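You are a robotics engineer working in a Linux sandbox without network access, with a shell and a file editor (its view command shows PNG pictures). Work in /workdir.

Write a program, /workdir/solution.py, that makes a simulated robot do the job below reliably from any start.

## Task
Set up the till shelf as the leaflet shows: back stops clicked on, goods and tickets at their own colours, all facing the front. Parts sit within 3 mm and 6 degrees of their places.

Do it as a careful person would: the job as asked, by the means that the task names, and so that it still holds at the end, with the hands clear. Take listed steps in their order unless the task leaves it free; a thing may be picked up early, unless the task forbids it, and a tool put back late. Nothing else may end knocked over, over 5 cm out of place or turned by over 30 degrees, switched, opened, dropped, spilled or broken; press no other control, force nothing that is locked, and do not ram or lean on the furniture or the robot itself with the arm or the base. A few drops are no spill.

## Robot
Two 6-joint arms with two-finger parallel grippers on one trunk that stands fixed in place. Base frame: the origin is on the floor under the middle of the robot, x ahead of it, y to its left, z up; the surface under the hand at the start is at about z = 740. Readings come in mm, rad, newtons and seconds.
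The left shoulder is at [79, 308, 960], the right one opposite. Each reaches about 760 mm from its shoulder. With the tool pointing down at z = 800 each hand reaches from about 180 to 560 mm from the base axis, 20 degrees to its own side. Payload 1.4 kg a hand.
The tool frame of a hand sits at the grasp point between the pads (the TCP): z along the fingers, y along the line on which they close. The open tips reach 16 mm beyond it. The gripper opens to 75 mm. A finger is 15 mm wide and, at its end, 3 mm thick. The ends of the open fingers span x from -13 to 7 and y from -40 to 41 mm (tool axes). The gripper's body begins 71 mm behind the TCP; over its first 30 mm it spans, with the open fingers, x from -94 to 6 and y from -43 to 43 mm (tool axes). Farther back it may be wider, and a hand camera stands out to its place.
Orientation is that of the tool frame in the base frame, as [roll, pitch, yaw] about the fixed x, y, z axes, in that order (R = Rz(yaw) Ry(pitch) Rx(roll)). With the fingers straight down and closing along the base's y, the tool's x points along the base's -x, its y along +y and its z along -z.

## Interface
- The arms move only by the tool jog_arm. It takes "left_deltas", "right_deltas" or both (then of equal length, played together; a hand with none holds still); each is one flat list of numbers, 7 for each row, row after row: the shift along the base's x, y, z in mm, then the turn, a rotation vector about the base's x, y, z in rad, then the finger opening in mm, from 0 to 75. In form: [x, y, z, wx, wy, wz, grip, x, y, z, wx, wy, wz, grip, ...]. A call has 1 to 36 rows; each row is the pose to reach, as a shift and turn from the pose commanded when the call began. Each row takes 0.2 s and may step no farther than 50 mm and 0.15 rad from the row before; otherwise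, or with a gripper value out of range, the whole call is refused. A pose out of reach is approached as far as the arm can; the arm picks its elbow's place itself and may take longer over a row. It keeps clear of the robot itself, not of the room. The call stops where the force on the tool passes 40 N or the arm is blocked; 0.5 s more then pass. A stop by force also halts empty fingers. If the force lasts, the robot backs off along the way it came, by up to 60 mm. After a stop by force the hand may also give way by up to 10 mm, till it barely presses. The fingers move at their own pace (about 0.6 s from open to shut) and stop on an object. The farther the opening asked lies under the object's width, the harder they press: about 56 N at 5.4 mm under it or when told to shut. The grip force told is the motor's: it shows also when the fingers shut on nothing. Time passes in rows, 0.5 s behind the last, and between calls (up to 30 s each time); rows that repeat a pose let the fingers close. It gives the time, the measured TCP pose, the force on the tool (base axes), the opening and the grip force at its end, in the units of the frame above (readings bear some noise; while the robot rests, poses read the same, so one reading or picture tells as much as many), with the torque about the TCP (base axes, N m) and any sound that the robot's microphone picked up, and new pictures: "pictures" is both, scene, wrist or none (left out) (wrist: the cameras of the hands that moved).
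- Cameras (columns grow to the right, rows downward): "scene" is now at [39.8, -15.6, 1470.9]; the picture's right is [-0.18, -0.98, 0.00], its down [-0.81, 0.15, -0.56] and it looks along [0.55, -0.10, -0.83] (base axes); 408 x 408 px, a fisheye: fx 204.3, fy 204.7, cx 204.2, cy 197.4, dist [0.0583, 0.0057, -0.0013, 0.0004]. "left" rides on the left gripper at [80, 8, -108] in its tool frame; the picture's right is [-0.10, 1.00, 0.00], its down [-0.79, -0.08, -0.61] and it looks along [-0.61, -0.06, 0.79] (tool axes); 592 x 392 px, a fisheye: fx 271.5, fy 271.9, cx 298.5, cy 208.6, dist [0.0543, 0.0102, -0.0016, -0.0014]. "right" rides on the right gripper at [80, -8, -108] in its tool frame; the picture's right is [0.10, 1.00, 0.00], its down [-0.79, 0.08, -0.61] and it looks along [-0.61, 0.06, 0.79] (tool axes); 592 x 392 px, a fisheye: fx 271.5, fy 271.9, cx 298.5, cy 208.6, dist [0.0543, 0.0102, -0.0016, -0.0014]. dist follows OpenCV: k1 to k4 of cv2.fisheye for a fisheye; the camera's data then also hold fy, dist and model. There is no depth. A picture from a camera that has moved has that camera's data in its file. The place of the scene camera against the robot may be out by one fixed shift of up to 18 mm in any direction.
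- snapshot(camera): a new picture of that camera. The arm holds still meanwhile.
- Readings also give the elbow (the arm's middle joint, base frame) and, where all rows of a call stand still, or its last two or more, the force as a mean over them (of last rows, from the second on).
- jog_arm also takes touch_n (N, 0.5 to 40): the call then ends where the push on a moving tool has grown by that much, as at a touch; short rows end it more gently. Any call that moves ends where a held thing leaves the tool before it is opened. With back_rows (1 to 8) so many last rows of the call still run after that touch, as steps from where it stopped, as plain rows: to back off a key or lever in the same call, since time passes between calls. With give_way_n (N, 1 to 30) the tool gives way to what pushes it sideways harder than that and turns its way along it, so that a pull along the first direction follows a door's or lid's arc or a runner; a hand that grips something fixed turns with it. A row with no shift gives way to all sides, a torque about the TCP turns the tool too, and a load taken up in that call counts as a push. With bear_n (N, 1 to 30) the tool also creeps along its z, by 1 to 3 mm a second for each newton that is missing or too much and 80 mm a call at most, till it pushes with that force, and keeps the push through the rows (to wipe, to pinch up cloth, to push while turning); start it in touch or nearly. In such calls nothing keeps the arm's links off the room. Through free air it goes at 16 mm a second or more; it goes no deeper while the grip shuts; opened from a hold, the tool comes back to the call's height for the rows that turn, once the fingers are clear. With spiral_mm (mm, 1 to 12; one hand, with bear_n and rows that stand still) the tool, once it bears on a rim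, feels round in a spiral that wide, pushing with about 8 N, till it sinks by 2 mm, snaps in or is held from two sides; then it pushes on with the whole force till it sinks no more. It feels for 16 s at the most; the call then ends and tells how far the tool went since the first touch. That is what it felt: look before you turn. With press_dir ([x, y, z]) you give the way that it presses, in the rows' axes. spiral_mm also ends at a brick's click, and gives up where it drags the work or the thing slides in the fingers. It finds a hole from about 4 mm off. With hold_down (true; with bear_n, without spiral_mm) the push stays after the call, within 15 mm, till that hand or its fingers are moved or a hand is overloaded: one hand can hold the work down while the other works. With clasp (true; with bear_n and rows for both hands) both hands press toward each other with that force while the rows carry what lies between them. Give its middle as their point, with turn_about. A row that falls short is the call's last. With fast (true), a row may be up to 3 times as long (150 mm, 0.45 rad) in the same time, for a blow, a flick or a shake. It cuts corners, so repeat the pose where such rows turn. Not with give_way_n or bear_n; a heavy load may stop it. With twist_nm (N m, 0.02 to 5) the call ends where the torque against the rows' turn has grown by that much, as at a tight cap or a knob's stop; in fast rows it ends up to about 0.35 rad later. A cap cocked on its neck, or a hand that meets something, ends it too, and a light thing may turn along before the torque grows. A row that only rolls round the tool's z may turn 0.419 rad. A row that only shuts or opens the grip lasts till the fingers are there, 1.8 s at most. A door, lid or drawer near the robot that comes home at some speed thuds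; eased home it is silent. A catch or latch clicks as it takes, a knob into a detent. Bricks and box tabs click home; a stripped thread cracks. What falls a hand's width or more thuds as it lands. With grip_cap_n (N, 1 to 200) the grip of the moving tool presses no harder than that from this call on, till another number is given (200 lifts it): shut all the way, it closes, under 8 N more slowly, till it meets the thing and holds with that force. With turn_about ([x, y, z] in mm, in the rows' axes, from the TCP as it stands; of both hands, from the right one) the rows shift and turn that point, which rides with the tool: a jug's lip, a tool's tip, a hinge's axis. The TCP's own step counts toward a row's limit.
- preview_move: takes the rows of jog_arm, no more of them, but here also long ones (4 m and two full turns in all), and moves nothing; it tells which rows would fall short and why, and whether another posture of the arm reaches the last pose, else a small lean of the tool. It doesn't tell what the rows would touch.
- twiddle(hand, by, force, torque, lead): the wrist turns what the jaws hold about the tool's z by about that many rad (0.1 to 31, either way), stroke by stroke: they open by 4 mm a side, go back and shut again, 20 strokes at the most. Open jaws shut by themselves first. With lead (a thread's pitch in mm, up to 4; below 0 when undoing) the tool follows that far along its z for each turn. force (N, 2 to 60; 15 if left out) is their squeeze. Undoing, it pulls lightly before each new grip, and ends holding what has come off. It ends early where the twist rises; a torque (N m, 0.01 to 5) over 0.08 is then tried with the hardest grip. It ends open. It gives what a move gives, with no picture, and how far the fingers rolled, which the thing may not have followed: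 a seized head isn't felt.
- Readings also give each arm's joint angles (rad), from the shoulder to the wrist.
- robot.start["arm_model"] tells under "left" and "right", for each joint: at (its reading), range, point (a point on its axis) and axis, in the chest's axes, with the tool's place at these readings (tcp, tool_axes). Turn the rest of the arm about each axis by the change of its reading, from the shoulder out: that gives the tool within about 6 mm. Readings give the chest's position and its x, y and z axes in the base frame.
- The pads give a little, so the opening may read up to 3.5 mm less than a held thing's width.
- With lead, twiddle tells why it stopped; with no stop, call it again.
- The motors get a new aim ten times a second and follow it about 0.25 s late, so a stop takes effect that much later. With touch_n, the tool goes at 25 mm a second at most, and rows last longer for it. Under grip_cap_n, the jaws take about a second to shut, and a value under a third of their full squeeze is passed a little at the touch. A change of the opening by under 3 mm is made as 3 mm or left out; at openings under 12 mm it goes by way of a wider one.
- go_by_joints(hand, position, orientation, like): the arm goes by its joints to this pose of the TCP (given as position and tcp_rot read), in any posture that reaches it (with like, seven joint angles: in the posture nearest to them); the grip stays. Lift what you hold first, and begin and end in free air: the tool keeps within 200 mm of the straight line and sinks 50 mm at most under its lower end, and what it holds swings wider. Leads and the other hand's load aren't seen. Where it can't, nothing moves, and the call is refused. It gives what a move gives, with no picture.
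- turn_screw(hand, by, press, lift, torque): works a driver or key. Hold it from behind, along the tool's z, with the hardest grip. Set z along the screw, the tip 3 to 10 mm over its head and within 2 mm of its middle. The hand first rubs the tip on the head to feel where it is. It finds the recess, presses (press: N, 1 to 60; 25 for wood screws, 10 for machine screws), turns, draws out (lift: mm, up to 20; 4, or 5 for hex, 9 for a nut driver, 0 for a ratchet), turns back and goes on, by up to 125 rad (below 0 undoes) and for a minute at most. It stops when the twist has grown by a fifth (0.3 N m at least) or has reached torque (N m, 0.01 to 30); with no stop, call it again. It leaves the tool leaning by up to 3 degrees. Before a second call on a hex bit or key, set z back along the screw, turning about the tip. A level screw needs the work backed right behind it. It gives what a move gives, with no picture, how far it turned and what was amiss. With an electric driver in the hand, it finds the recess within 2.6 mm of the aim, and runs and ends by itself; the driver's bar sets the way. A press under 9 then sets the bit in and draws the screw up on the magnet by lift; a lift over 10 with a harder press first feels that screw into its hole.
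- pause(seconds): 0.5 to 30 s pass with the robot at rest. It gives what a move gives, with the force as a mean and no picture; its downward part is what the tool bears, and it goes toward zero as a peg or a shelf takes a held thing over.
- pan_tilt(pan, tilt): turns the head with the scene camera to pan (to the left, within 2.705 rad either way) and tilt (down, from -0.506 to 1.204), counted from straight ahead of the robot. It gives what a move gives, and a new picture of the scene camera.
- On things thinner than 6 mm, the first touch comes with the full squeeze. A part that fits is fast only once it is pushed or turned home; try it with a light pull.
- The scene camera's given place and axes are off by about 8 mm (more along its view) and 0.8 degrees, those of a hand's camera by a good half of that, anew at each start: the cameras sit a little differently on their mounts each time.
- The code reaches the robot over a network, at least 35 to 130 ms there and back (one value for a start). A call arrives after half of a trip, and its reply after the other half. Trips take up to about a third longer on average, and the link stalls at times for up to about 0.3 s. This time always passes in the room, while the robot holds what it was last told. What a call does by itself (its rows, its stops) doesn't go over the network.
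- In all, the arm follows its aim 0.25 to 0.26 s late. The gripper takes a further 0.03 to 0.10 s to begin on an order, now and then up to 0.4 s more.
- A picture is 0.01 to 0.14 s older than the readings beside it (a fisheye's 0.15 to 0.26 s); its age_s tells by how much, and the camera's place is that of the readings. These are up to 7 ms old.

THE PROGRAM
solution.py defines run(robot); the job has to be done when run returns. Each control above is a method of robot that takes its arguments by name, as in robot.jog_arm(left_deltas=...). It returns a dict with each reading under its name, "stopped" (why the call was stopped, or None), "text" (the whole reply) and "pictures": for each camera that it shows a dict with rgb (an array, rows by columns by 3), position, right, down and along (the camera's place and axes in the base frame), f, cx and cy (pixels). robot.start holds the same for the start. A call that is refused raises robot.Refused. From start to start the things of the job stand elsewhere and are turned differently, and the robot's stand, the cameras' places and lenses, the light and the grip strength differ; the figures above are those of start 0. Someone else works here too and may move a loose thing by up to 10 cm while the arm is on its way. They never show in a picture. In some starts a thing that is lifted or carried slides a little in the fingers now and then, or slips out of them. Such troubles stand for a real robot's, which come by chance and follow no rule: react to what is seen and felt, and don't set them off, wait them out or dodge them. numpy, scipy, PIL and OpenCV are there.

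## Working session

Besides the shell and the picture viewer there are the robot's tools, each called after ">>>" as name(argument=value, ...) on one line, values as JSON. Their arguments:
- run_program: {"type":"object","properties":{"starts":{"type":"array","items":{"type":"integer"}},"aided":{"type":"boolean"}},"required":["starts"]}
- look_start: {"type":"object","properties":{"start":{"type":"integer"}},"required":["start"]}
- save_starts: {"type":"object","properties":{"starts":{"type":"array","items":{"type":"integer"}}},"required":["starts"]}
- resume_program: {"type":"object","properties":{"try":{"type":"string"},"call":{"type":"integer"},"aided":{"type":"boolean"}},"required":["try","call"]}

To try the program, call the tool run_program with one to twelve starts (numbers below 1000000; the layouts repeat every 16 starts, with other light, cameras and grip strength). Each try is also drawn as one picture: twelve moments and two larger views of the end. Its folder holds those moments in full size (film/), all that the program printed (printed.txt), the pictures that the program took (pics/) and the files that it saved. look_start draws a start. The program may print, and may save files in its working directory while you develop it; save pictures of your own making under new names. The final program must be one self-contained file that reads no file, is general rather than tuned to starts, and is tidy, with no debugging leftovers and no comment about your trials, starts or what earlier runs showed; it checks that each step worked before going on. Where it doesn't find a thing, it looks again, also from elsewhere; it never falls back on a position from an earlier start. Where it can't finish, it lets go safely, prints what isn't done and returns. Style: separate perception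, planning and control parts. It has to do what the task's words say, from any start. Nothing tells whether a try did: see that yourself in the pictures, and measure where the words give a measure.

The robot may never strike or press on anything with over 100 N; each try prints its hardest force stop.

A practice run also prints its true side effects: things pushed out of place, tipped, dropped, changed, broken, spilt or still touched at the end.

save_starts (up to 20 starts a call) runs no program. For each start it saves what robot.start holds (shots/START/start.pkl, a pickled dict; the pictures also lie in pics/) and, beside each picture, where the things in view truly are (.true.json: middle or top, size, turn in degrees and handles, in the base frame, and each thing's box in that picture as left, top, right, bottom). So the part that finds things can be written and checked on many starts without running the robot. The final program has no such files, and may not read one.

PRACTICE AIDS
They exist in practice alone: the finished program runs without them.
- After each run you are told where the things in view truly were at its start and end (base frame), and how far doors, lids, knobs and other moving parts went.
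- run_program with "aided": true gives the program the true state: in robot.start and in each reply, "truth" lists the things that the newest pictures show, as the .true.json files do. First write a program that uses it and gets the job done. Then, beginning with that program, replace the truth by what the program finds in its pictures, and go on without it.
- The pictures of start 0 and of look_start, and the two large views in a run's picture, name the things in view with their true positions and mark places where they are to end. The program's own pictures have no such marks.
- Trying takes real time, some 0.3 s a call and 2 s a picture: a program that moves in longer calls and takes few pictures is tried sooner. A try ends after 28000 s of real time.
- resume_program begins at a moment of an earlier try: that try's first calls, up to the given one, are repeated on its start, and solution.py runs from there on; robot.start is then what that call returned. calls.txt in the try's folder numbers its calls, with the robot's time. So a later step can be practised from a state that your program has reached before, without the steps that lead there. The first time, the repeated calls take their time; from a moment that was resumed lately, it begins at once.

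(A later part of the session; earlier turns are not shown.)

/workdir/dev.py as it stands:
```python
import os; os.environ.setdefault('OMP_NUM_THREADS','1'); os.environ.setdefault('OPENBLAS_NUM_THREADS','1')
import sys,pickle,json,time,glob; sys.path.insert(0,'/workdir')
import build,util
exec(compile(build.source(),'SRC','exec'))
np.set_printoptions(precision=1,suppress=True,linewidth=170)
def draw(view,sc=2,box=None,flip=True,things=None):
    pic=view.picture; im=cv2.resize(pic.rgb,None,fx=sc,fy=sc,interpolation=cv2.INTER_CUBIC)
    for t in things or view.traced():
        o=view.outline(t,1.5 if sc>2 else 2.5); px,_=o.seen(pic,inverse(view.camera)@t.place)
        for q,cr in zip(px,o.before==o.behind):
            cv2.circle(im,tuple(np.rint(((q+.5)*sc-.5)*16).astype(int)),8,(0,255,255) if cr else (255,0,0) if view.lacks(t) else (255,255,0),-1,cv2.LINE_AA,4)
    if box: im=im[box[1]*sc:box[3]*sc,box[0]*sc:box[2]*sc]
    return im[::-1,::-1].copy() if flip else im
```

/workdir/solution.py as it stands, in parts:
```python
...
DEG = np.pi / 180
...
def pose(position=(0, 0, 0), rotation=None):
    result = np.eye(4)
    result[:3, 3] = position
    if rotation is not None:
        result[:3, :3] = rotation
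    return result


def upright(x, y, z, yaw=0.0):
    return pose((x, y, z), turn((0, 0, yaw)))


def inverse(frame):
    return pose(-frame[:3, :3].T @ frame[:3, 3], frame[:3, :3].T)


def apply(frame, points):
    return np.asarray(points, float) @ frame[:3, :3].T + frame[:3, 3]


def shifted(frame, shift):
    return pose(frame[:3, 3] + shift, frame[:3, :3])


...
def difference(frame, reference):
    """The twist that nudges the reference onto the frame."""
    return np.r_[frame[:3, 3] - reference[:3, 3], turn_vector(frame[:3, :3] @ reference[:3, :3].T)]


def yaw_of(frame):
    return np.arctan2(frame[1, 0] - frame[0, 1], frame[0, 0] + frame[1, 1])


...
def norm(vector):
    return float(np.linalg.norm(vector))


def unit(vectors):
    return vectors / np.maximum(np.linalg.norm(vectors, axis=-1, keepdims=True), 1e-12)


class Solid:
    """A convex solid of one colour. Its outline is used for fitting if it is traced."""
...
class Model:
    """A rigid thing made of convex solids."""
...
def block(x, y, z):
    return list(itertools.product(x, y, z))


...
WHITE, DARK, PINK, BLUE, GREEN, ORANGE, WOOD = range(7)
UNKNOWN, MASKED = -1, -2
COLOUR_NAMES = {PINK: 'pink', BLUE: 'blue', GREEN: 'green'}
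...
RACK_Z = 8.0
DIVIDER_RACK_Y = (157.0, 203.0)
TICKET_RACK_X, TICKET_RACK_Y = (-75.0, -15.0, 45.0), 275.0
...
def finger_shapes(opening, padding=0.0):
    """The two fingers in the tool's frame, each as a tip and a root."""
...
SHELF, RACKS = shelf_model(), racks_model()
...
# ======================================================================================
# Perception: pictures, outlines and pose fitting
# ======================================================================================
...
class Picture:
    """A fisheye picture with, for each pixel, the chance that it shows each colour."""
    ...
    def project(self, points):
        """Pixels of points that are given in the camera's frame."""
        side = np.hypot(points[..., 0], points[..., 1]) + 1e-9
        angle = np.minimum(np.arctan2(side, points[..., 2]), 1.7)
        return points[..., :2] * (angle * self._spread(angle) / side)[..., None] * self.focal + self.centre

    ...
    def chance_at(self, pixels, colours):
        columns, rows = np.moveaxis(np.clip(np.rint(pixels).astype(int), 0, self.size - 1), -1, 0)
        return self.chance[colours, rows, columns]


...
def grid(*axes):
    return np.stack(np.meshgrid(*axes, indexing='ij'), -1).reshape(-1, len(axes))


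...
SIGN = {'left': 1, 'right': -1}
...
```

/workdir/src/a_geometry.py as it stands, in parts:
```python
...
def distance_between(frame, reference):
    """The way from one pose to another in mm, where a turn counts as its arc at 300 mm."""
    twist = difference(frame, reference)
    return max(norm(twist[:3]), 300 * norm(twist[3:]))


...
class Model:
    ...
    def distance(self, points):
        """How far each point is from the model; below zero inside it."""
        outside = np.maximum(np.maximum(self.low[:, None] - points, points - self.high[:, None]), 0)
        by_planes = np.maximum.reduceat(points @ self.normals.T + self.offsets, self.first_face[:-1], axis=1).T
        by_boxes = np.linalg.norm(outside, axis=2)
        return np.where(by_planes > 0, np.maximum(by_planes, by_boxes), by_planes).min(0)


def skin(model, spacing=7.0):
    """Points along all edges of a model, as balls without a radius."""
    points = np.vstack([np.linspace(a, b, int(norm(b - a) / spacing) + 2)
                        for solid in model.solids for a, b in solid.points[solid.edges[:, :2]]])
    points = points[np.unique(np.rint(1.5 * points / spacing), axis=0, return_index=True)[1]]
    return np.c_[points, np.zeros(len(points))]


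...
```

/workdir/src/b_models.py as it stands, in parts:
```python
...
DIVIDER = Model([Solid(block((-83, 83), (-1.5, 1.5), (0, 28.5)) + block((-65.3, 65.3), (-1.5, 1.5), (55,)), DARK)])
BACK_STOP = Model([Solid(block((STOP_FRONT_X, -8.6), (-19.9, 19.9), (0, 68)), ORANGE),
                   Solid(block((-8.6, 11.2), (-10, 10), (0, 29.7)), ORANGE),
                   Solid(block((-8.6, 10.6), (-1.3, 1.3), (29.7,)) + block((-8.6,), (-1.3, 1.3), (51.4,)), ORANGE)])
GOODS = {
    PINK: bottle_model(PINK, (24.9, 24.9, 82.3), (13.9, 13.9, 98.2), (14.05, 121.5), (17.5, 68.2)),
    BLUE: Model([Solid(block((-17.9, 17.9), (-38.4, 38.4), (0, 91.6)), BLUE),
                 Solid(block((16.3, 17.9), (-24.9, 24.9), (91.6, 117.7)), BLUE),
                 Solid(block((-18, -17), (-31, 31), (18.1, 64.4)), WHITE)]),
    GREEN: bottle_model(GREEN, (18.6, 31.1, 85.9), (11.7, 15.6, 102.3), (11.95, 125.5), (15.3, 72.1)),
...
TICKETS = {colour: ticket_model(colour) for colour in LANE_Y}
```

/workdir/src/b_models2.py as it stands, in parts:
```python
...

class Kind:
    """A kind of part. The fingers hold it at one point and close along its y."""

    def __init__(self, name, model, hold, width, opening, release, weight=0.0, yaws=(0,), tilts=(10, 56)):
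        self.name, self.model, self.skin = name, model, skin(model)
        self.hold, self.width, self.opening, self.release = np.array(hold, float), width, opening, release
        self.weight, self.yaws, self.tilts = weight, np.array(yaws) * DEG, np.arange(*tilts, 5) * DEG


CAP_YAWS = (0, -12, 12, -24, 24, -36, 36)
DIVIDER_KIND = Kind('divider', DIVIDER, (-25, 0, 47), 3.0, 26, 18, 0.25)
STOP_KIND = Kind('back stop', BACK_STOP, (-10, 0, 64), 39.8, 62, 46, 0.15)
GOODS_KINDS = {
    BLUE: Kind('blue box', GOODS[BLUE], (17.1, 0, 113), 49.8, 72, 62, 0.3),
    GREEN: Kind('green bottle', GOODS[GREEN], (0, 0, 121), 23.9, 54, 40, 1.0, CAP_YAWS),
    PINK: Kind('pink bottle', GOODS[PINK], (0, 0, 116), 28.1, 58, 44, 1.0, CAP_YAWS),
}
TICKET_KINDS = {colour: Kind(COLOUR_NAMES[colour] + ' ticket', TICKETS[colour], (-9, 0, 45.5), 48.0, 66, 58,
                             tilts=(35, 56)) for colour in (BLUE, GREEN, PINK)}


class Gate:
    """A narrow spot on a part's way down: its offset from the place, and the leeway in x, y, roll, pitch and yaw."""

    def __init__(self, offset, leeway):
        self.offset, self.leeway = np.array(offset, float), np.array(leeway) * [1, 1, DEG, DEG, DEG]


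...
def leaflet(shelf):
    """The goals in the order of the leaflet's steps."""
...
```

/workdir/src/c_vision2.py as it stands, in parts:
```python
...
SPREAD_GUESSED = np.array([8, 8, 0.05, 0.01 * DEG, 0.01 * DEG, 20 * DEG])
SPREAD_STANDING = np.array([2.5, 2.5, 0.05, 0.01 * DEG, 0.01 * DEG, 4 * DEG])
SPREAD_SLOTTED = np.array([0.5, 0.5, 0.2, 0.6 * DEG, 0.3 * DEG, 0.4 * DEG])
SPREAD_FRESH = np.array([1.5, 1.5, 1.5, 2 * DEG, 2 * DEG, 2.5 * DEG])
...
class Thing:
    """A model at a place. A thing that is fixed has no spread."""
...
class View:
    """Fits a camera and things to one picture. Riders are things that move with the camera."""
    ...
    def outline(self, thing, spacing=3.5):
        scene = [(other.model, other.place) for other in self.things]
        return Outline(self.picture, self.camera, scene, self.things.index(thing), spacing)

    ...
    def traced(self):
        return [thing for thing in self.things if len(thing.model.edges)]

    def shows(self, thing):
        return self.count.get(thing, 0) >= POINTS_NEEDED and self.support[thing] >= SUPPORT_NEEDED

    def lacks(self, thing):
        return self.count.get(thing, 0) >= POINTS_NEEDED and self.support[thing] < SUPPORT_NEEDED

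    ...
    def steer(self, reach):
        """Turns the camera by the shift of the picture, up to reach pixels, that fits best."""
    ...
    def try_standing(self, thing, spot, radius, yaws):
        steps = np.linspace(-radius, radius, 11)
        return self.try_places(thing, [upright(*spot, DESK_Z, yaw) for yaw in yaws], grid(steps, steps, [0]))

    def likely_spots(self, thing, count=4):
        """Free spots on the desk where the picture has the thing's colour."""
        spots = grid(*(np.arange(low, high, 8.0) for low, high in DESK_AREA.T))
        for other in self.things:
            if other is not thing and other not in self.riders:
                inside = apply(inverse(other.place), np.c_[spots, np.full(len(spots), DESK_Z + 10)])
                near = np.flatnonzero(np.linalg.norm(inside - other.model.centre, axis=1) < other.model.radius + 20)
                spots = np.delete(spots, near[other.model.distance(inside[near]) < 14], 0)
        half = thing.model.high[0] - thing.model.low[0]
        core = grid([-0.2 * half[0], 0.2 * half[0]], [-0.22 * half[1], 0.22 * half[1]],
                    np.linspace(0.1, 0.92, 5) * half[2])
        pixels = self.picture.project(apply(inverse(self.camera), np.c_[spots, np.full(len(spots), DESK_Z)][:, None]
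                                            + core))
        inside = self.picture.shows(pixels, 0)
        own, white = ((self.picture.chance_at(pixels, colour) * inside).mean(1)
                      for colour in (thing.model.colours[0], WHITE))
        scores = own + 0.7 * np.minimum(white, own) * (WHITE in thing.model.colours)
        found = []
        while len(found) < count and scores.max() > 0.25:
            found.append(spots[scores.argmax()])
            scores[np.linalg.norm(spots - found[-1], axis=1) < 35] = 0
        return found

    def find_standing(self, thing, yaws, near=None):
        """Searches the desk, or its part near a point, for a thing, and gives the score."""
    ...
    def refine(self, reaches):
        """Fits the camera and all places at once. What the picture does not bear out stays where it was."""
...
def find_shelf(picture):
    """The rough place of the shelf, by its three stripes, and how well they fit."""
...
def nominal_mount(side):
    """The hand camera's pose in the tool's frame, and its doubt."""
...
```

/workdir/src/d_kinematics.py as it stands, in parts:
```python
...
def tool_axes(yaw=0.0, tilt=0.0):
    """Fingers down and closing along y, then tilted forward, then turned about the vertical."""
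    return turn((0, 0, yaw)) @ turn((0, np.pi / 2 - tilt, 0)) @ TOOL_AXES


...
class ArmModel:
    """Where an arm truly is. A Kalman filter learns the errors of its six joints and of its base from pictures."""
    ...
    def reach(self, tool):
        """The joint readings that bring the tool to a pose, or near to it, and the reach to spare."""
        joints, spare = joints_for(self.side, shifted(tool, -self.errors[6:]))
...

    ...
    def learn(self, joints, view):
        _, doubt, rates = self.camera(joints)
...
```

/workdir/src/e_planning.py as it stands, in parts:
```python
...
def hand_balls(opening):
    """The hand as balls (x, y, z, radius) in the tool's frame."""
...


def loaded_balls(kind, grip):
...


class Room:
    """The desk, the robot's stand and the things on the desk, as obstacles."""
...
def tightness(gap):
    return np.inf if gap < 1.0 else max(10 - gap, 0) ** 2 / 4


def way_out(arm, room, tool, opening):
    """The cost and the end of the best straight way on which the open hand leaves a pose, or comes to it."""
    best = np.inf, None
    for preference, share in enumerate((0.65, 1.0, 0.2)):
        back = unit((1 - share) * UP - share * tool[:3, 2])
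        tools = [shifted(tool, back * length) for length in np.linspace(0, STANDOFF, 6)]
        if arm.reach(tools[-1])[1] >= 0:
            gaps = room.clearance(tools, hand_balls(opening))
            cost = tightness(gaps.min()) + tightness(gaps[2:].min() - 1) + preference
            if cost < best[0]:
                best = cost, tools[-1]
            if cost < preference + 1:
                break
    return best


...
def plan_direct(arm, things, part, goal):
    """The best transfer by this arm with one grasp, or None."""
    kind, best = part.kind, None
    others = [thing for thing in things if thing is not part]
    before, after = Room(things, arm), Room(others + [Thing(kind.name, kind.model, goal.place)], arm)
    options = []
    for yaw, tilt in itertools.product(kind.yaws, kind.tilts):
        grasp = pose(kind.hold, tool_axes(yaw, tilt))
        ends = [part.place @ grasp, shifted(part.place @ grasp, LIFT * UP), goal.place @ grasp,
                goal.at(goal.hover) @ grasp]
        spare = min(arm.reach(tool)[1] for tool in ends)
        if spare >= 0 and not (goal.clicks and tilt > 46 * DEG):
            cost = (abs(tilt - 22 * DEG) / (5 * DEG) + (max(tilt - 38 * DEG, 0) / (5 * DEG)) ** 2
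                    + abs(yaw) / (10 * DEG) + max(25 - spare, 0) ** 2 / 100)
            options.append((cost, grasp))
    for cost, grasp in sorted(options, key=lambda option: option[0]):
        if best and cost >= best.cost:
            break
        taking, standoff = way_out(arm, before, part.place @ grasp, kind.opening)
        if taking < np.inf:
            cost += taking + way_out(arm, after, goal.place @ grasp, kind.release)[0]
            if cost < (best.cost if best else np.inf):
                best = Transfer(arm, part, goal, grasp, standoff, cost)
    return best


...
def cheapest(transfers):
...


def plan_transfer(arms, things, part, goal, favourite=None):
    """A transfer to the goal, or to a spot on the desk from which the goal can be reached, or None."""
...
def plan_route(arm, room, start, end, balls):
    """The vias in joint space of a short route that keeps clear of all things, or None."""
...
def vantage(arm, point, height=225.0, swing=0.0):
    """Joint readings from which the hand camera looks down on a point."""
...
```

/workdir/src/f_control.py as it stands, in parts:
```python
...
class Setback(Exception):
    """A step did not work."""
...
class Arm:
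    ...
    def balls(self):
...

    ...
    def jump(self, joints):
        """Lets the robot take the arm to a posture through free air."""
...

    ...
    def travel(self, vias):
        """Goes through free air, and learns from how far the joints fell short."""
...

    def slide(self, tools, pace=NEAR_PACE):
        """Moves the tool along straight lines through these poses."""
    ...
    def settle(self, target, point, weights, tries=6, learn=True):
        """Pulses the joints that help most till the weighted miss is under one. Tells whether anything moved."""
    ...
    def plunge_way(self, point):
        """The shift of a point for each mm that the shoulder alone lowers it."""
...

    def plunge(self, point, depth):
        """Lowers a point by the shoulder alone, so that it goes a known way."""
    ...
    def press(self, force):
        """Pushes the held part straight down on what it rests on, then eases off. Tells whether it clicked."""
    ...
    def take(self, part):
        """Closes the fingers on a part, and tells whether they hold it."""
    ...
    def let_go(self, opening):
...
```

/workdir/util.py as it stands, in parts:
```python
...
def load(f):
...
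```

```bash
cd /workdir && cat > src/c_vision3.py <<'EOF'
class Part(Thing):
    def __init__(self, kind, place, spread):
        super().__init__(kind.name, kind.model, place, spread)
        self.kind = kind


@functools.lru_cache(maxsize=None)
def hand_mask(opening):
    shapes = finger_shapes(opening, 1.2) + [block((-94, 12), (-75, 75), (-110, -50))]
    return Model([Solid(shape, MASKED, traced=False) for shape in shapes])


class Bench:
    """What is known of the shelf and the parts. All places count from the shelf as it was first seen."""

    def __init__(self, picture, place):
        self.shelf = Thing('shelf', SHELF, place, np.array([30, 30, 0.05, 1e-4, 1e-4, 0.2]))
        view = View(picture, picture.reported, np.diag([1, 1, 8, 0.6 * DEG, 0.6 * DEG, 0.3 * DEG]) ** 2, [self.shelf])
        view.refine((4, 3, 2, 2, 1.5, 1.5))
        self.shelf.spread, place = None, self.shelf.place
        self.scene_error = inverse(picture.reported) @ view.camera
        self.parts = [Part(DIVIDER_KIND, place @ pose((0, y, RACK_Z)), SPREAD_SLOTTED) for y in DIVIDER_RACK_Y]
        slots = [place @ pose((x, TICKET_RACK_Y, RACK_Z)) for x in TICKET_RACK_X]
        face = grid([-1.5], np.linspace(-20, 20, 9), [32, 36, 40])
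        seen = [picture.project(apply(inverse(view.camera) @ slot, face)) for slot in slots]
        colours = max(itertools.permutations(TICKET_KINDS),
                      key=lambda order: sum(picture.chance_at(*pair).sum() for pair in zip(seen, order)))
        self.parts += [Part(TICKET_KINDS[colour], slot, SPREAD_SLOTTED) for colour, slot in zip(colours, slots)]
        self.things = [self.shelf, Thing('racks', RACKS, place)] + self.parts

    def add(self, part):
        self.parts.append(part)
        self.things.append(part)

    def forget(self, part):
        self.parts.remove(part)
        self.things.remove(part)

    def missing(self, goals):
        kinds = [goal.kind for goal in goals]
        for part in self.parts:
            kinds.remove(part.kind)
        return kinds

    def scene_view(self, picture):
        doubt = np.diag([1, 1, 1, 0.3 * DEG, 0.3 * DEG, 0.3 * DEG]) ** 2
        view = View(picture, picture.reported @ self.scene_error, doubt, [self.shelf])
        view.refine((3, 2, 1.5, 1.5))
        view.things = list(self.things)
        return view

    def search(self, view, kinds):
        """Looks over the desk for parts of these kinds, and adds those that it finds."""
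        found = []
        for kind in sorted(kinds, key=lambda kind: -kind.model.high[:, 2].max()):
            part = Part(kind, pose(), SPREAD_GUESSED)
            view.things.append(part)
            if view.find_standing(part, np.array([-30, 0, 30]) * DEG) > 0.2:
                found.append(part)
            else:
                view.things.remove(part)
        for part in found:
            if view.try_standing(part, part.place[:2, 3], 8, np.arange(-45, 46, 15) * DEG) > 0.27:
                self.add(part)

    def look(self, arm, picture, focus=None):
        """Fits a hand camera's picture, and updates the arm's model, its grip and the places of the parts."""
        camera, doubt, _ = arm.model.camera(arm.joints)
        riders = [Thing('hand', hand_mask(round(arm.opening)), arm.tool())] + [arm.load] * bool(arm.load)
        sights = {thing: apply(inverse(camera) @ thing.place, thing.model.centre) for thing in self.things}
        things = [thing for thing, sight in sights.items() if thing is not arm.load and norm(sight) < 620
                  and sight[2] + thing.model.radius > 0.4 * norm(sight)]
        view = View(picture, camera, doubt, things, riders)
        if not arm.model.calibrated:
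            view.steer(66)
            View.refine(view, (12, 10, 8, 6))
        for part in sorted(set(things) & set(self.parts), key=lambda part: norm(sights[part])):
            if part.spread is SPREAD_GUESSED and norm(sights[part]) < 420:
                view.place_roughly(part, 14, np.arange(-48, 49, 12) * DEG)
            elif part is focus and part.spread is SPREAD_STANDING:
                view.place_roughly(part, 10, yaw_of(part.place) + np.array([-10, 0, 10]) * DEG)
        view.refine((8, 6, 4, 3, 2, 1.5))
        log('look', arm, view, camera, focus)  # dev
        if any(view.shows(thing) for thing in things):
            arm.model.learn(arm.joints, view)
            arm.model.calibrated |= view.shows(self.shelf)
        if arm.load:
            arm.grip = arm.model.mount @ inverse(view.camera) @ arm.load.place
        for part in self.parts:
            if part.spread is SPREAD_GUESSED and view.shows(part) and norm(sights[part]) < 420:
                part.spread = SPREAD_STANDING
        return view
EOF
python - <<'EOF'
p='/workdir/src/c_vision2.py'; s=open(p).read()
s=s.replace('''    def likely_spots(self''','''    def place_roughly(self, thing, radius, yaws):
        """Moves a standing thing to the best fit near its place, if there is a fair one."""
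        place = thing.place
        if self.try_standing(thing, place[:2, 3], radius, yaws) < 0.3:
            thing.place = place

    def likely_spots(self''')
open(p,'w').write(s)
p='/workdir/src/c_vision3.py'; s=open(p).read()
s=s.replace("View.refine(view, (12","view.refine((12")
open(p,'w').write(s)
EOF
cat > src/g_job.py <<'EOF'
# ======================================================================================
# The job
# ======================================================================================

GATE_HOVER, GATE_DEPTH = 5.0, 4.5
HEAD_POSES = ((0.2, 0.95), (0.55, 0.95), (-0.25, 0.95))


def weighting(axes, leeway, way=None):
    """Weighs a twist by the leeway in a part's axes. With a way down, the miss counts where that way ends."""
    weights = np.kron(np.eye(2), axes[:3, :3].T)
    if way is not None:
        weights[:2, 2] += weights[:2, :3] @ (way + UP)
    return weights / np.reshape(leeway, (6, 1))


def offset_from(goal, part):
    """How far a part is off its goal, in the goal's axes."""
    return difference(inverse(goal.place) @ part.place, pose())


class Job:
    def __init__(self, robot):
        self.robot = robot
        self.arms = {side: Arm(robot, side) for side in SIGN}
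        self.bench, self.goals = None, []

    # ---- getting about

    def room(self, arm):
        return Room([thing for thing in self.bench.things if thing is not arm.load], arm.model)

    def go(self, arm, joints):
        for other in self.arms.values():
            if other is not arm:
                self.park(other)
        self.route(arm, joints)

    def route(self, arm, joints):
        vias = plan_route(arm.model, self.room(arm), arm.joints, joints, arm.balls())
        log('route', arm, vias)  # dev
        if vias is None:
            raise Setback('there is no clear route')
        arm.travel(vias)

    def park(self, arm):
        if not arm.parked:
            self.route(arm, PARKED[arm.side])
            arm.parked = True

    # ---- looking

    def look(self, arm, focus=None):
        return self.bench.look(arm, arm.picture(), focus)

    def scene_picture(self, pan, tilt):
        self.robot.pan_tilt(pan=pan, tilt=tilt)
        self.robot.pause(seconds=0.5)
        return Picture(self.robot.snapshot(camera='scene')['pictures']['scene'])

    def survey(self):
        for arm in self.arms.values():
            arm.jump(PARKED[arm.side])
            arm.parked = True
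        for head in HEAD_POSES:
            picture = self.scene_picture(*head)
            if self.bench is None:
                place, score = find_shelf(picture)
                if score < 0.45:
                    continue
                self.bench = Bench(picture, place)
                self.goals = leaflet(self.bench.shelf.place)
            self.bench.search(self.bench.scene_view(picture), self.bench.missing(self.goals))
            if not self.bench.missing(self.goals):
                break
        log('survey', self)  # dev

    def calibrate(self, arm):
        for swing in (0.0, 0.2, -0.2):
            self.go(arm, vantage(arm.model, self.bench.shelf.place[:3, 3], swing=swing))
            self.look(arm)
            if arm.model.calibrated:
                return
        raise Setback(f'the {arm.side} camera does not find the shelf')

    # ---- taking a part

    def plan(self, goal, favourite):
        placed = [other.part for other in self.goals]
        models = [arm.model for arm in self.arms.values()]
        transfer = cheapest(plan_transfer(models, self.bench.things, part, goal, favourite)
                            for part in self.bench.parts if part.kind is goal.kind and part not in placed)
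        if transfer is None:
            raise Setback(f'no {goal.kind.name} can be brought there')
        log('plan', transfer)  # dev
        return transfer

    def approach(self, goal):
        """Brings a hand close to a part for the goal, with the part in sight."""
        seen = None
        for _ in range(6):
            busy = [arm.model for arm in self.arms.values() if not arm.parked]
            transfer = self.plan(goal, busy[0] if busy else None)
            arm = self.arms[transfer.arm.side]
            if not arm.model.calibrated:
                self.calibrate(arm)
                continue
            if seen is transfer.part and distance_between(arm.tool(), transfer.standoff) < 70:
                return arm, transfer
            arm.asked_opening = goal.kind.opening
            self.go(arm, arm.model.reach(transfer.standoff)[0])
            seen = transfer.part if self.look(arm, transfer.part).shows(transfer.part) else None
            if seen is None:
                raise Setback(f'the {goal.kind.name} is not where it was')
        raise Setback(f'the {goal.kind.name} cannot be approached')

    def pick(self, arm, transfer):
        part, tool = transfer.part, transfer.part.place @ transfer.grasp
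        arm.slide([transfer.standoff] * (distance_between(arm.tool(), transfer.standoff) > 15) + [tool])
        arm.settle(tool, (0, 0, 0), weighting(part.place, (2, 2, 2, 2 * DEG, 5 * DEG, 2 * DEG)), 4)
        log('pregrasp', self, arm, part)  # dev
        if not arm.take(part):
            arm.let_go(part.kind.opening)
            arm.slide([transfer.standoff])
            raise Setback(f'the fingers missed the {part.name}')
        part.spread = SPREAD_FRESH
        arm.slide([shifted(arm.tool(), LIFT * UP)])

    # ---- setting a part down

    def line_up(self, arm, goal, gate):
        """Brings the held part to where a plunge takes it through the gate."""
        passage = goal.at(gate.offset)
        way = arm.plunge_way(passage[:3, 3])
        weights = weighting(passage, np.insert(gate.leeway, 2, 3.0), way)
        for attempt in range(4):
            tool = shifted(passage, -GATE_HOVER * way) @ inverse(arm.grip)
            if distance_between(arm.tool(), tool) > 14 and attempt == 0:
                arm.slide([tool])
            if not arm.settle(tool, arm.grip[:3, 3], weights) and attempt > 0:
                return
            self.look(arm)

    def put(self, arm, goal):
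        part = arm.load
        self.go(arm, arm.model.reach(goal.at(goal.hover) @ inverse(arm.grip))[0])
        self.look(arm)
        for gate in goal.gates:
            self.line_up(arm, goal, gate)
            arm.plunge(part.place[:3, 3], offset_from(goal, part)[2] - gate.offset[2] + GATE_DEPTH)
            log('offset', 'plunged', goal, part)  # dev
            self.look(arm)
            log('offset', 'seen', goal, part)  # dev
        if goal.clicks:
            for force in (10, 16, 22, 28):
                clicked = arm.press(force)
                log('offset', f'pressed {force} {arm.text[-200:]}', goal, part)  # dev
                if clicked:
                    break
        else:
            if offset_from(goal, part)[2] > 2:
                arm.slide([shifted(arm.tool(), -(offset_from(goal, part)[2] + 1) * UP)], 6)
            arm.press(goal.push)
        self.look(arm)
        log('offset', 'seated', goal, part)  # dev
        arm.let_go(part.kind.release)
        _, away = way_out(arm.model, self.room(arm), arm.tool(), part.kind.release)
        if away is None:
            away = shifted(arm.tool(), STANDOFF * unit(UP - arm.tool()[:3, 2]))
        arm.slide([away])
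        self.look(arm)
        log('offset', 'left', goal, part)  # dev
        part.spread = SPREAD_STANDING if goal not in self.goals else SPREAD_SLOTTED
        goal.part = part

    def fill(self, goal):
        while goal.part is None:
            arm, transfer = self.approach(goal)
            self.pick(arm, transfer)
            self.put(arm, transfer.goal)

    def do(self):
        self.survey()
        for goal in self.goals:
            if skipped(goal): continue  # dev
            self.fill(goal)
        for arm in self.arms.values():
            self.park(arm)


def run(robot):
    Job(robot).do()
EOF
cat > devtail.py <<'EOF'
import os, pickle, time, traceback
ONLY = None
_T0 = time.time(); _LOG = []; _NOW = [0.0]; _N = [0]
np.set_printoptions(precision=1, suppress=True, linewidth=200, floatmode='fixed')
def skipped(goal):
    return ONLY is not None and not any(w in goal.name for w in ONLY)
def _w(*a):
    with open('log.txt', 'a') as f: print('%4d %6.1f' % (_N[0], _NOW[0]), *a, file=f)
def _tw(t): return '%s %s' % (np.array(t[:3]), np.array(t[3:]) / DEG)
def _overlay(view, name):
    sc = 2; pic = view.picture; im = cv2.resize(pic.rgb, None, fx=sc, fy=sc, interpolation=cv2.INTER_CUBIC)
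    for t in view.traced():
        o = view.outline(t, 4); px, _ = o.seen(pic, inverse(view.camera) @ t.place)
        for q, cr in zip(px, o.before == o.behind):
            cv2.circle(im, tuple(np.rint(((q + .5) * sc - .5) * 16).astype(int)), 10, (0, 255, 255) if cr else (255, 0, 0) if view.lacks(t) else (255, 255, 0), -1, cv2.LINE_AA, 4)
    cv2.imwrite(name, im[::-1, ::-1, ::-1])
def log(what, *a):
    if what == 'send':
        arm, aims, r = a; _LOG.append(('send', _N[0], arm.side, np.array(aims), arm.joints, r['stopped'], r[arm.side + '_contact_force'], arm.weight))
        if r['stopped'] or 'measured one' in r['text'] or 'ound' in r['text']: _w('!!', r['stopped'], [l for l in r['text'].split('\n') if not l.startswith(('left_', 'right_', 'time', 'chest', 'head'))])
    elif what == 'follow':
        arm, joints, heading = a; _LOG.append(('follow', _N[0], arm.side, joints, heading, arm.joints, arm.weight, arm.sliding_lead.copy()))
        _w('follow', arm.side[0], len(joints) - 1, 'rows, short', np.rint((joints[-1] - arm.joints) * 1000).astype(int), heading, 'mm', arm.model.tool(joints[-1])[:3, 3] - arm.tool()[:3, 3], 'open %.1f' % arm.opening)
    elif what == 'pulse':
        arm, want, got, lead = a; _LOG.append(('pulse', _N[0], arm.side, want, got, lead, arm.joints, arm.weight))
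        _w('   pulse', np.rint(want * 1000).astype(int), '->', np.rint(got * 1000).astype(int))
    elif what == 'settle': _w('  miss', a[1])
    elif what == 'grip': _w('grip', a[0].asked_opening, '->', a[0].opening, 'N', a[1][a[0].side + '_gripper_force'], a[1]['stopped'])
    elif what == 'look':
        arm, view, cam, focus = a; tool0 = cam @ inverse(arm.model.mount); tool1 = view.camera @ inverse(arm.model.mount)
        s = ' '.join('%s:%.2f/%d' % (''.join(w[0] for w in t.name.split()) + ('*' if t is focus or t is arm.load else ''), view.support[t], view.count[t]) for t in view.count if view.count[t] > 10)
        _w('LOOK', arm.side[0], 'tool', _tw(difference(tool1, tool0)), ('grip ' + _tw(difference(arm.load.place, tool1 @ arm.grip))) if arm.load else '', s)
        _LOG.append(('look', _N[0], arm.side, arm.joints, arm.opening, arm.model.mount, cam, view.doubt, view.camera, view.doubt_left, arm.grip if arm.load else None, [(t.name, t.place, t.spread, t in view.riders) for t in view.things], arm.weight))
    elif what == 'route': _w('route', a[0].side, None if a[1] is None else [np.rint(a[0].model.tool(v)[:3, 3]).astype(int).tolist() for v in a[1]])
    elif what == 'plan':
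        t = a[0]; z = t.grasp[:3, 2]; _w('PLAN', t.part.name, np.rint(t.part.place[:3, 3]), 'yaw %.0f' % (yaw_of(t.part.place) / DEG), '->', t.goal.name, np.rint(t.goal.place[:2, 3]), t.arm.side, 'tilt %.0f yaw %.0f cost %.1f' % (np.arccos(-z[2]) / DEG, np.arctan2(z[1], z[0]) / DEG, t.cost))
    elif what == 'survey': _w('survey', a[0].bench.shelf.place[:2, 3], '%.1f' % (yaw_of(a[0].bench.shelf.place) / DEG), [(p.name, *np.rint(p.place[:2, 3]).astype(int).tolist()) for p in a[0].bench.parts])
    elif what == 'offset': _w('OFF', a[0], a[1].name, _tw(offset_from(a[1], a[2])))
    elif what == 'pregrasp': pass
    else: _w(what, *a)
class _Counted:
    def __init__(self, robot): self._r = robot; self.start = robot.start; self.Refused = robot.Refused
    def __getattr__(self, name):
        f = getattr(self._r, name)
        def call(**kw):
            _N[0] += 1; r = f(**kw)
            if 'time_s' in r: _NOW[0] = r['time_s']
            return r
        return call
_run = run
def run(robot):
    try: _run(_Counted(robot))
    except Exception: _w(traceback.format_exc()); print(traceback.format_exc()[-600:])
    pickle.dump(_LOG, open('log.pkl', 'wb')); print('wall %.0f s, sim %.0f s, calls %d' % (time.time() - _T0, _NOW[0], _N[0]))
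EOF
cat > build.py <<'EOF'
"""build.py [final] [NAME=value ...]: writes solution.py (dev build unless 'final')."""
import glob,sys,re
def source(final=False,settings=()):
    s='\n\n\n'.join(open(f).read().strip('\n') for f in sorted(glob.glob('/workdir/src/*.py')))+'\n'
    if final: return ''.join(l for l in s.splitlines(True) if not l.rstrip().endswith('# dev'))
    return s+'\n\n'+open('/workdir/devtail.py').read()+''.join(x+'\n' for x in settings)
if __name__=='__main__':
    a=sys.argv[1:]
    open('/workdir/solution.py','w').write(source('final' in a,[x for x in a if x!='final']))
EOF
cat > tmp/t14.py <<'EOF'
import sys; sys.path.insert(0,'/workdir')
from dev import *
LAY=pickle.load(open('tmp/layouts.pkl','rb'))
SH={s:(534,-50) for s in range(16)}; SH.update({s:(534,-100) for s in (1,4,14)}); SH.update({s:(484,300) for s in (5,6,10,15)})
KN={'hand gel bottle':GOODS_KINDS[GREEN],'bubble mix bottle':GOODS_KINDS[PINK],'cotton bud box':GOODS_KINDS[BLUE],'back stop':STOP_KIND,'shelf divider':DIVIDER_KIND,**{COLOUR_NAMES[c]+' price ticket':k for c,k in TICKET_KINDS.items()}}
for s in (map(int,sys.argv[1:]) if sys.argv[1:] else range(16)):
    t0=time.time(); sh=upright(SH[s][0]+6,SH[s][1],740); goals=leaflet(sh)
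    parts=[Part(KN[t['name']],upright(*t['centre'][:2],t['foot_top_z'][0],(t['yaw']+90)*DEG),None) for t in LAY[s] if t['name'] in KN]
    things=[Thing('shelf',SHELF,sh),Thing('racks',RACKS,sh)]+parts
    arms=[ArmModel(x,nominal_mount(x)[0]) for x in SIGN]; fav=None; out=[]; q={a:PARKED[a.side] for a in arms}
    for g in goals:
        while g.part is None:
            tr=cheapest(plan_transfer(arms,things,p,g,fav) for p in parts if p.kind is g.kind and p not in [o.part for o in goals])
            if tr is None: out.append('NONE:'+g.name); break
            a=tr.arm; z=tr.grasp[:3,2]; txt='%s%s%.0f/%.0f'%('>' if tr.goal is not g else '',a.side[0].upper(),np.arccos(-z[2])/DEG,tr.cost)
            if fav and fav is not a:
                if plan_route(fav,Room(things,fav),q[fav],PARKED[fav.side],hand_balls(60)) is None: txt+='!park'
                q[fav]=PARKED[fav.side]
            fav=a
            if plan_route(a,Room(things,a),q[a],a.reach(tr.standoff)[0],hand_balls(g.kind.opening)) is None: txt+='!go'
            rest=[t for t in things if t is not tr.part]
            if plan_route(a,Room(rest,a),a.reach(shifted(tr.part.place@tr.grasp,LIFT*UP))[0],a.reach(tr.goal.at(tr.goal.hover)@tr.grasp)[0],loaded_balls(g.kind,inverse(tr.grasp))) is None: txt+='!carry'
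            tr.part.place=tr.goal.place; tr.goal.part=tr.part
            q[a]=a.reach(way_out(a,Room(things,a),tr.goal.place@tr.grasp,g.kind.release)[1])[0]; out.append(txt)
    print(s,' '.join(out),'%.0fs'%(time.time()-t0),flush=True)
EOF
python tmp/t14.py 0 1 5
```

```text
0 L40/11 L25/6 >L25/84 R25/25 L45/31 NONE:back stop of the pink lane R40/19 R40/10 R40/9 R45/16 R20/10 R35/6 L45/22 NONE:green ticket NONE:pink ticket 17s
1 R35/8 R45/12 R35/24 >L25/84 R25/25 NONE:back stop of the pink lane R40/13 R20/10 R40/6 R55/31 R20/10 R45/11 L45/22 NONE:green ticket NONE:pink ticket 14s
5 L20/5 L20/5 L25/19 L35/21 NONE:back stop of the pink lane L40/13 L20/10 L20/4 L45/17 L20/10 L55/26 L45/18 NONE:green ticket NONE:pink ticket 12s
```

```bash
cd /workdir && cat > tmp/t15.py <<'EOF'
import sys; sys.path.insert(0,'/workdir')
from dev import *
sh=upright(490,300,740); goals=leaflet(sh); a=ArmModel('left',nominal_mount('left')[0])
base=[Thing('shelf',SHELF,sh),Thing('racks',RACKS,sh)]
def worst(things,tool,op):
    B=hand_balls(op); c=apply(tool,B[:,:3]); r=[]
    for t in things+[Thing('stand',STAND,pose())]:
        d=t.model.distance(apply(inverse(t.place),c))-B[:,3]; i=d.argmin(); r.append((round(float(d[i]),1),t.name,np.rint(B[i]).astype(int).tolist()))
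    return sorted(r)[:2]
for i in (4,12,13):
    g=goals[i]; th=base+[Thing(x.name,x.kind.model,x.place) for x in goals[:i]]
    for tilt in (15,25,35,45,55): print(g.name,tilt,worst(th,g.place@pose(g.kind.hold,tool_axes(0,tilt*DEG)),g.kind.release))
for x in TICKET_RACK_X:
    for tilt in (35,45,55): print(x,tilt,worst(base,sh@pose((x,275,8))@pose(goals[12].kind.hold,tool_axes(0,tilt*DEG)),66))
EOF
python tmp/t15.py
```

```text
back stop of the pink lane 15 [(-0.5, 'left divider', [7, -27, 9, 0]), (1.9, 'shelf', [7, 26, 16, 0])]
back stop of the pink lane 25 [(-0.5, 'left divider', [7, -27, 9, 0]), (1.8, 'shelf', [7, 26, 16, 0])]
back stop of the pink lane 35 [(-0.5, 'left divider', [7, -27, 9, 0]), (2.1, 'shelf', [7, 26, 16, 0])]
back stop of the pink lane 45 [(-0.5, 'left divider', [7, -27, 9, 0]), (3.0, 'shelf', [7, 26, 16, 0])]
back stop of the pink lane 55 [(-0.5, 'left divider', [7, -27, 9, 0]), (4.3, 'shelf', [7, 26, 16, 0])]
green ticket 15 [(-10.6, 'front green bottle', [-78, 0, -87, 19]), (-1.5, 'front blue box', [-50, 40, -48, 0])]
green ticket 25 [(-3.0, 'front green bottle', [-78, 0, -87, 19]), (-1.2, 'shelf', [-21, -35, -5, 0])]
green ticket 35 [(0.3, 'shelf', [-17, -35, 0, 0]), (4.5, 'right divider', [-9, 33, 11, 0])]
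green ticket 45 [(0.8, 'shelf', [-9, -33, 11, 0]), (3.6, 'right divider', [-5, 32, 16, 0])]
green ticket 55 [(0.9, 'shelf', [-9, -33, 11, 0]), (2.7, 'right divider', [-5, 32, 16, 0])]
pink ticket 15 [(-6.6, 'front pink bottle', [-78, 0, -87, 19]), (-5.9, 'front blue box', [-46, -39, -42, 0])]
pink ticket 25 [(-0.7, 'shelf', [-21, 29, -5, 0]), (1.6, 'front pink bottle', [-78, 0, -87, 19])]
pink ticket 35 [(0.3, 'shelf', [-17, 29, 0, 0]), (4.5, 'left divider', [-9, -29, 11, 0])]
pink ticket 45 [(-0.5, 'shelf', [-5, 29, 16, 0]), (3.2, 'left divider', [-5, -29, 16, 0])]
pink ticket 55 [(-0.7, 'shelf', [-5, 29, 16, 0]), (2.1, 'left divider', [-5, -29, 16, 0])]
-75.0 35 [(15.6, 'racks', [7, -33, 16, 0]), (99.2, 'stand', [92, 0, -124, 26])]
-75.0 45 [(16.5, 'racks', [7, -33, 16, 0]), (95.2, 'stand', [92, 0, -124, 26])]
-75.0 55 [(17.9, 'racks', [7, -33, 16, 0]), (94.2, 'stand', [92, 0, -124, 26])]
-15.0 35 [(15.6, 'racks', [7, -33, 16, 0]), (112.4, 'shelf', [7, -60, -58, 0])]
-15.0 45 [(16.5, 'racks', [7, -33, 16, 0]), (110.7, 'shelf', [7, -60, -58, 0])]
-15.0 55 [(17.9, 'racks', [7, -33, 16, 0]), (109.5, 'shelf', [7, -60, -58, 0])]
45.0 35 [(15.6, 'racks', [7, -33, 16, 0]), (112.4, 'shelf', [7, -60, -58, 0])]
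45.0 45 [(16.5, 'racks', [7, -33, 16, 0]), (110.7, 'shelf', [7, -60, -58, 0])]
45.0 55 [(7.2, 'racks', [80, 0, -108, 26]), (109.5, 'shelf', [7, -60, -58, 0])]
```

```bash
cd /workdir && python - <<'EOF'
p='src/b_models2.py'; s=open(p).read()
a=s.index('class Kind:'); b=s.index('class Gate:')
s=s[:a]+'''class Kind:
    """A kind of part. The fingers close along its y, with a point of their pads at the point where it is held."""

    def __init__(self, name, model, hold, width, opening, release, weight=0.0, yaws=(0,), tilts=(10, 56),
                 pad=(0.7, 0, 8)):
        self.name, self.model, self.skin = name, model, skin(model)
        self.hold, self.pad = np.array(hold, float), np.array(pad, float)
        self.width, self.opening, self.release = width, opening, release
        self.weight, self.yaws, self.tilts = weight, np.array(yaws) * DEG, np.arange(*tilts, 5) * DEG


CAP_YAWS = (0, -12, 12, -24, 24, -36, 36)
DIVIDER_KIND = Kind('divider', DIVIDER, (-22, 0, 41), 3.0, 26, 18, 0.25)
STOP_KIND = Kind('back stop', BACK_STOP, (-10, 0, 61), 39.8, 62, 44, 0.15)
GOODS_KINDS = {
    BLUE: Kind('blue box', GOODS[BLUE], (17.1, 0, 108), 49.8, 72, 62, 0.3),
    GREEN: Kind('green bottle', GOODS[GREEN], (0, 0, 115), 23.9, 54, 40, 1.0, CAP_YAWS),
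    PINK: Kind('pink bottle', GOODS[PINK], (0, 0, 111), 28.1, 58, 44, 1.0, CAP_YAWS),
}
TICKET_KINDS = {colour: Kind(COLOUR_NAMES[colour] + ' ticket', TICKETS[colour], (3.5, 0, 28), 48.0, 64, 54,
                             tilts=(38, 54), pad=(-5.4, 0, 16)) for colour in (BLUE, GREEN, PINK)}


'''+s[b:]
open(p,'w').write(s)
p='src/e_planning.py'; s=open(p).read()
s=s.replace("grasp = pose(kind.hold, tool_axes(yaw, tilt))","grasp = pose(kind.hold, tool_axes(yaw, tilt)) @ pose(-kind.pad)")
s=s.replace("np.inf if gap < 1.0 else","np.inf if gap < 0.3 else")
s=s.replace("tightness(gaps[2:].min() - 1)","tightness(gaps[2:].min())")
open(p,'w').write(s)
EOF
python tmp/t14.py 0 1 2 4 5 6 8 9 > tmp/o1.txt & python tmp/t14.py 3 7 10 11 12 13 14 15 > tmp/o2.txt; wait; cat tmp/o1.txt tmp/o2.txt
```

```text
0 L40/9 L30/5 >L20/78 R25/22 L40/28 L45/31 R35/16 R20/6 R40/7 R40/11 R20/5 R35/4 L38/26 L38/20 L38/20 9s
1 R35/6 R45/11 R35/21 >L20/78 R25/22 L45/34 R25/14 R20/5 R35/5 R55/35 R20/5 R45/8 L38/26 L43/29 L38/20 9s
2 L40/9 L30/5 >L20/78 R25/22 L40/28 L35/23 R35/16 R20/6 R40/7 R40/12 R20/5 R50/14 L38/26 L38/20 L38/20 10s
4 R35/6 L35/12 R25/24 >L20/78 R25/22 L45/34 R25/14 R20/5 R35/5 R45/14 R20/5 R35/4 L38/26 L43/29 L38/20 8s
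5 L20/3 L20/3 L20/16 L35/18 >L50/97 L20/16 L25/8 L20/5 L20/1 L45/14 L20/5 L55/23 L38/21 L38/21 L38/21 8s
6 L20/3 L20/3 L20/16 L40/19 NONE:back stop of the pink lane L20/7 L20/5 L20/1 L40/11 L25/6 L55/26 L38/21 L38/21 L38/21 10s
8 L40/9 L30/5 R35/24 L45/29 L35/25 R30/16 R20/6 R40/7 R40/12 R20/5 R35/4 L38/26 L38/20 L38/20 9s
9 L40/9 L30/5 >L20/78 R25/22 L40/28 >L50/94 L35/23 R35/16 R20/6 R40/7 R55/25 R20/5 R55/24 L38/26 L38/20 L38/20 10s
3 L40/9 L30/5 >L20/78 R25/22 L40/28 L35/23 R35/16 R20/6 R40/7 R40/11 R20/5 R45/10 L38/26 L38/20 L38/20 8s
7 L40/9 L30/5 >L20/78 R25/22 L40/28 L35/23 R35/16 R20/6 R40/7 R25/7 R20/5 R40/5 L38/26 L38/20 L38/20 8s
10 L20/3 L20/3 L20/16 L20/16 NONE:back stop of the pink lane L20/7 L20/5 L20/1 L35/10 L30/8 L45/13 L38/21 L38/21 L38/21 9s
11 L40/9 L30/5 >L20/78 R25/22 L40/28 L35/23 R35/16 R20/6 R40/7 R40/12 R20/5 R40/5 L38/26 L38/20 L38/20 10s
12 L40/9 L30/5 >L20/78 R25/22 L40/28 >L50/95 L35/23 R35/16 R20/6 R40/7 R45/14 R20/5 R40/5 L38/26 L38/20 L38/20 12s
13 L40/9 L30/5 >L20/78 R25/22 L40/28 L40/23 R35/16 R20/6 R40/7 R45/14 R20/5 R35/4 L38/26 L38/20 L38/20 11s
14 R35/6 R45/11 >L20/78 R20/22 >L20/78 R25/22 L45/34 R25/14 R20/5 R35/5 NONE:front blue box R20/5 R50/13 L38/26 L43/29 L38/20 12s
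15 L20/3 L20/3 L20/16 L20/16 L40/26 L20/7 L20/5 L20/1 L35/10 L30/8 L50/13 L38/21 L38/21 L38/21 5s
```

```bash
cd /workdir && sed -i 's/tilts=(10, 56),/tilts=(10, 71),/' src/b_models2.py && python tmp/t14.py 6 10 14 && python build.py "ONLY=['divider']"
```

```text
6 L20/3 L20/3 L20/16 L40/19 >L60/101 L20/16 L20/7 L20/5 L20/1 L40/11 L25/6 L55/26 L38/21 L38/21 L38/21 9s
10 L20/3 L20/3 L20/16 L20/16 >L65/114 L20/16 L20/7 L20/5 L20/1 L35/10 L30/8 L45/13 L38/21 L38/21 L38/21 9s
14 R35/6 R45/11 >L20/78 R20/22 >L20/78 R25/22 L45/34 R25/14 R20/5 R35/5 NONE:front blue box R20/5 R50/13 L38/26 L43/29 L38/20 13s
```

>>> run_program(starts=[0])

```text
start 0: the program ran to its end; ended at 78 s after 55 calls; force stops 0; side effects: none; picture: runs/010_start0/film.png
truly, at the start (base frame, mm): shelf divider middle [540.0, 153.0, 775.0], turned -90.0 degrees; shelf divider middle [540.0, 107.0, 775.0], turned -90.0 degrees; bubble mix bottle middle [539.0, -269.0, 801.0], turned -85.0 degrees; bubble mix bottle middle [639.0, -370.0, 801.0], turned -102.0 degrees; pink price ticket middle [585.0, 225.0, 769.0], turned -90.0 degrees; cotton bud box middle [637.0, -256.0, 799.0], turned -115.0 degrees; cotton bud box middle [435.0, -390.0, 799.0], turned -98.0 degrees; blue price ticket middle [465.0, 225.0, 769.0], turned -90.0 degrees; hand gel bottle middle [465.0, -243.0, 803.0], turned -109.0 degrees; hand gel bottle middle [540.0, -378.0, 803.0], turned -106.0 degrees; green price ticket middle [525.0, 225.0, 769.0], turned -90.0 degrees; back stop middle [443.0, 295.0, 774.0], turned -82.0 degrees; back stop middle [540.0, 312.0, 774.0], turned -81.0 degrees; back stop middle [727.0, 272.0, 774.0], turned -95.0 degrees; till shelf middle [534.0,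 -50.0, 774.0], turned -90.0 degrees
truly, at the end (base frame, mm): shelf divider middle [541.0, -1.0, 791.0], turned -90.0 degrees; shelf divider middle [540.0, -85.0, 791.0], turned -90.0 degrees; bubble mix bottle middle [539.0, -269.0, 801.0], turned -85.0 degrees; bubble mix bottle middle [639.0, -370.0, 801.0], turned -102.0 degrees; pink price ticket middle [585.0, 225.0, 769.0], turned -90.0 degrees; cotton bud box middle [637.0, -256.0, 799.0], turned -115.0 degrees; cotton bud box middle [435.0, -390.0, 799.0], turned -98.0 degrees; blue price ticket middle [465.0, 225.0, 769.0], turned -90.0 degrees; hand gel bottle middle [465.0, -243.0, 803.0], turned -109.0 degrees; hand gel bottle middle [540.0, -378.0, 803.0], turned -106.0 degrees; green price ticket middle [525.0, 225.0, 769.0], turned -90.0 degrees; back stop middle [443.0, 295.0, 774.0], turned -82.0 degrees; back stop middle [540.0, 312.0, 774.0], turned -81.0 degrees; back stop middle [727.0, 272.0, 774.0], turned -95.0 degrees
wall 140 s, sim 78 s, calls 55
```

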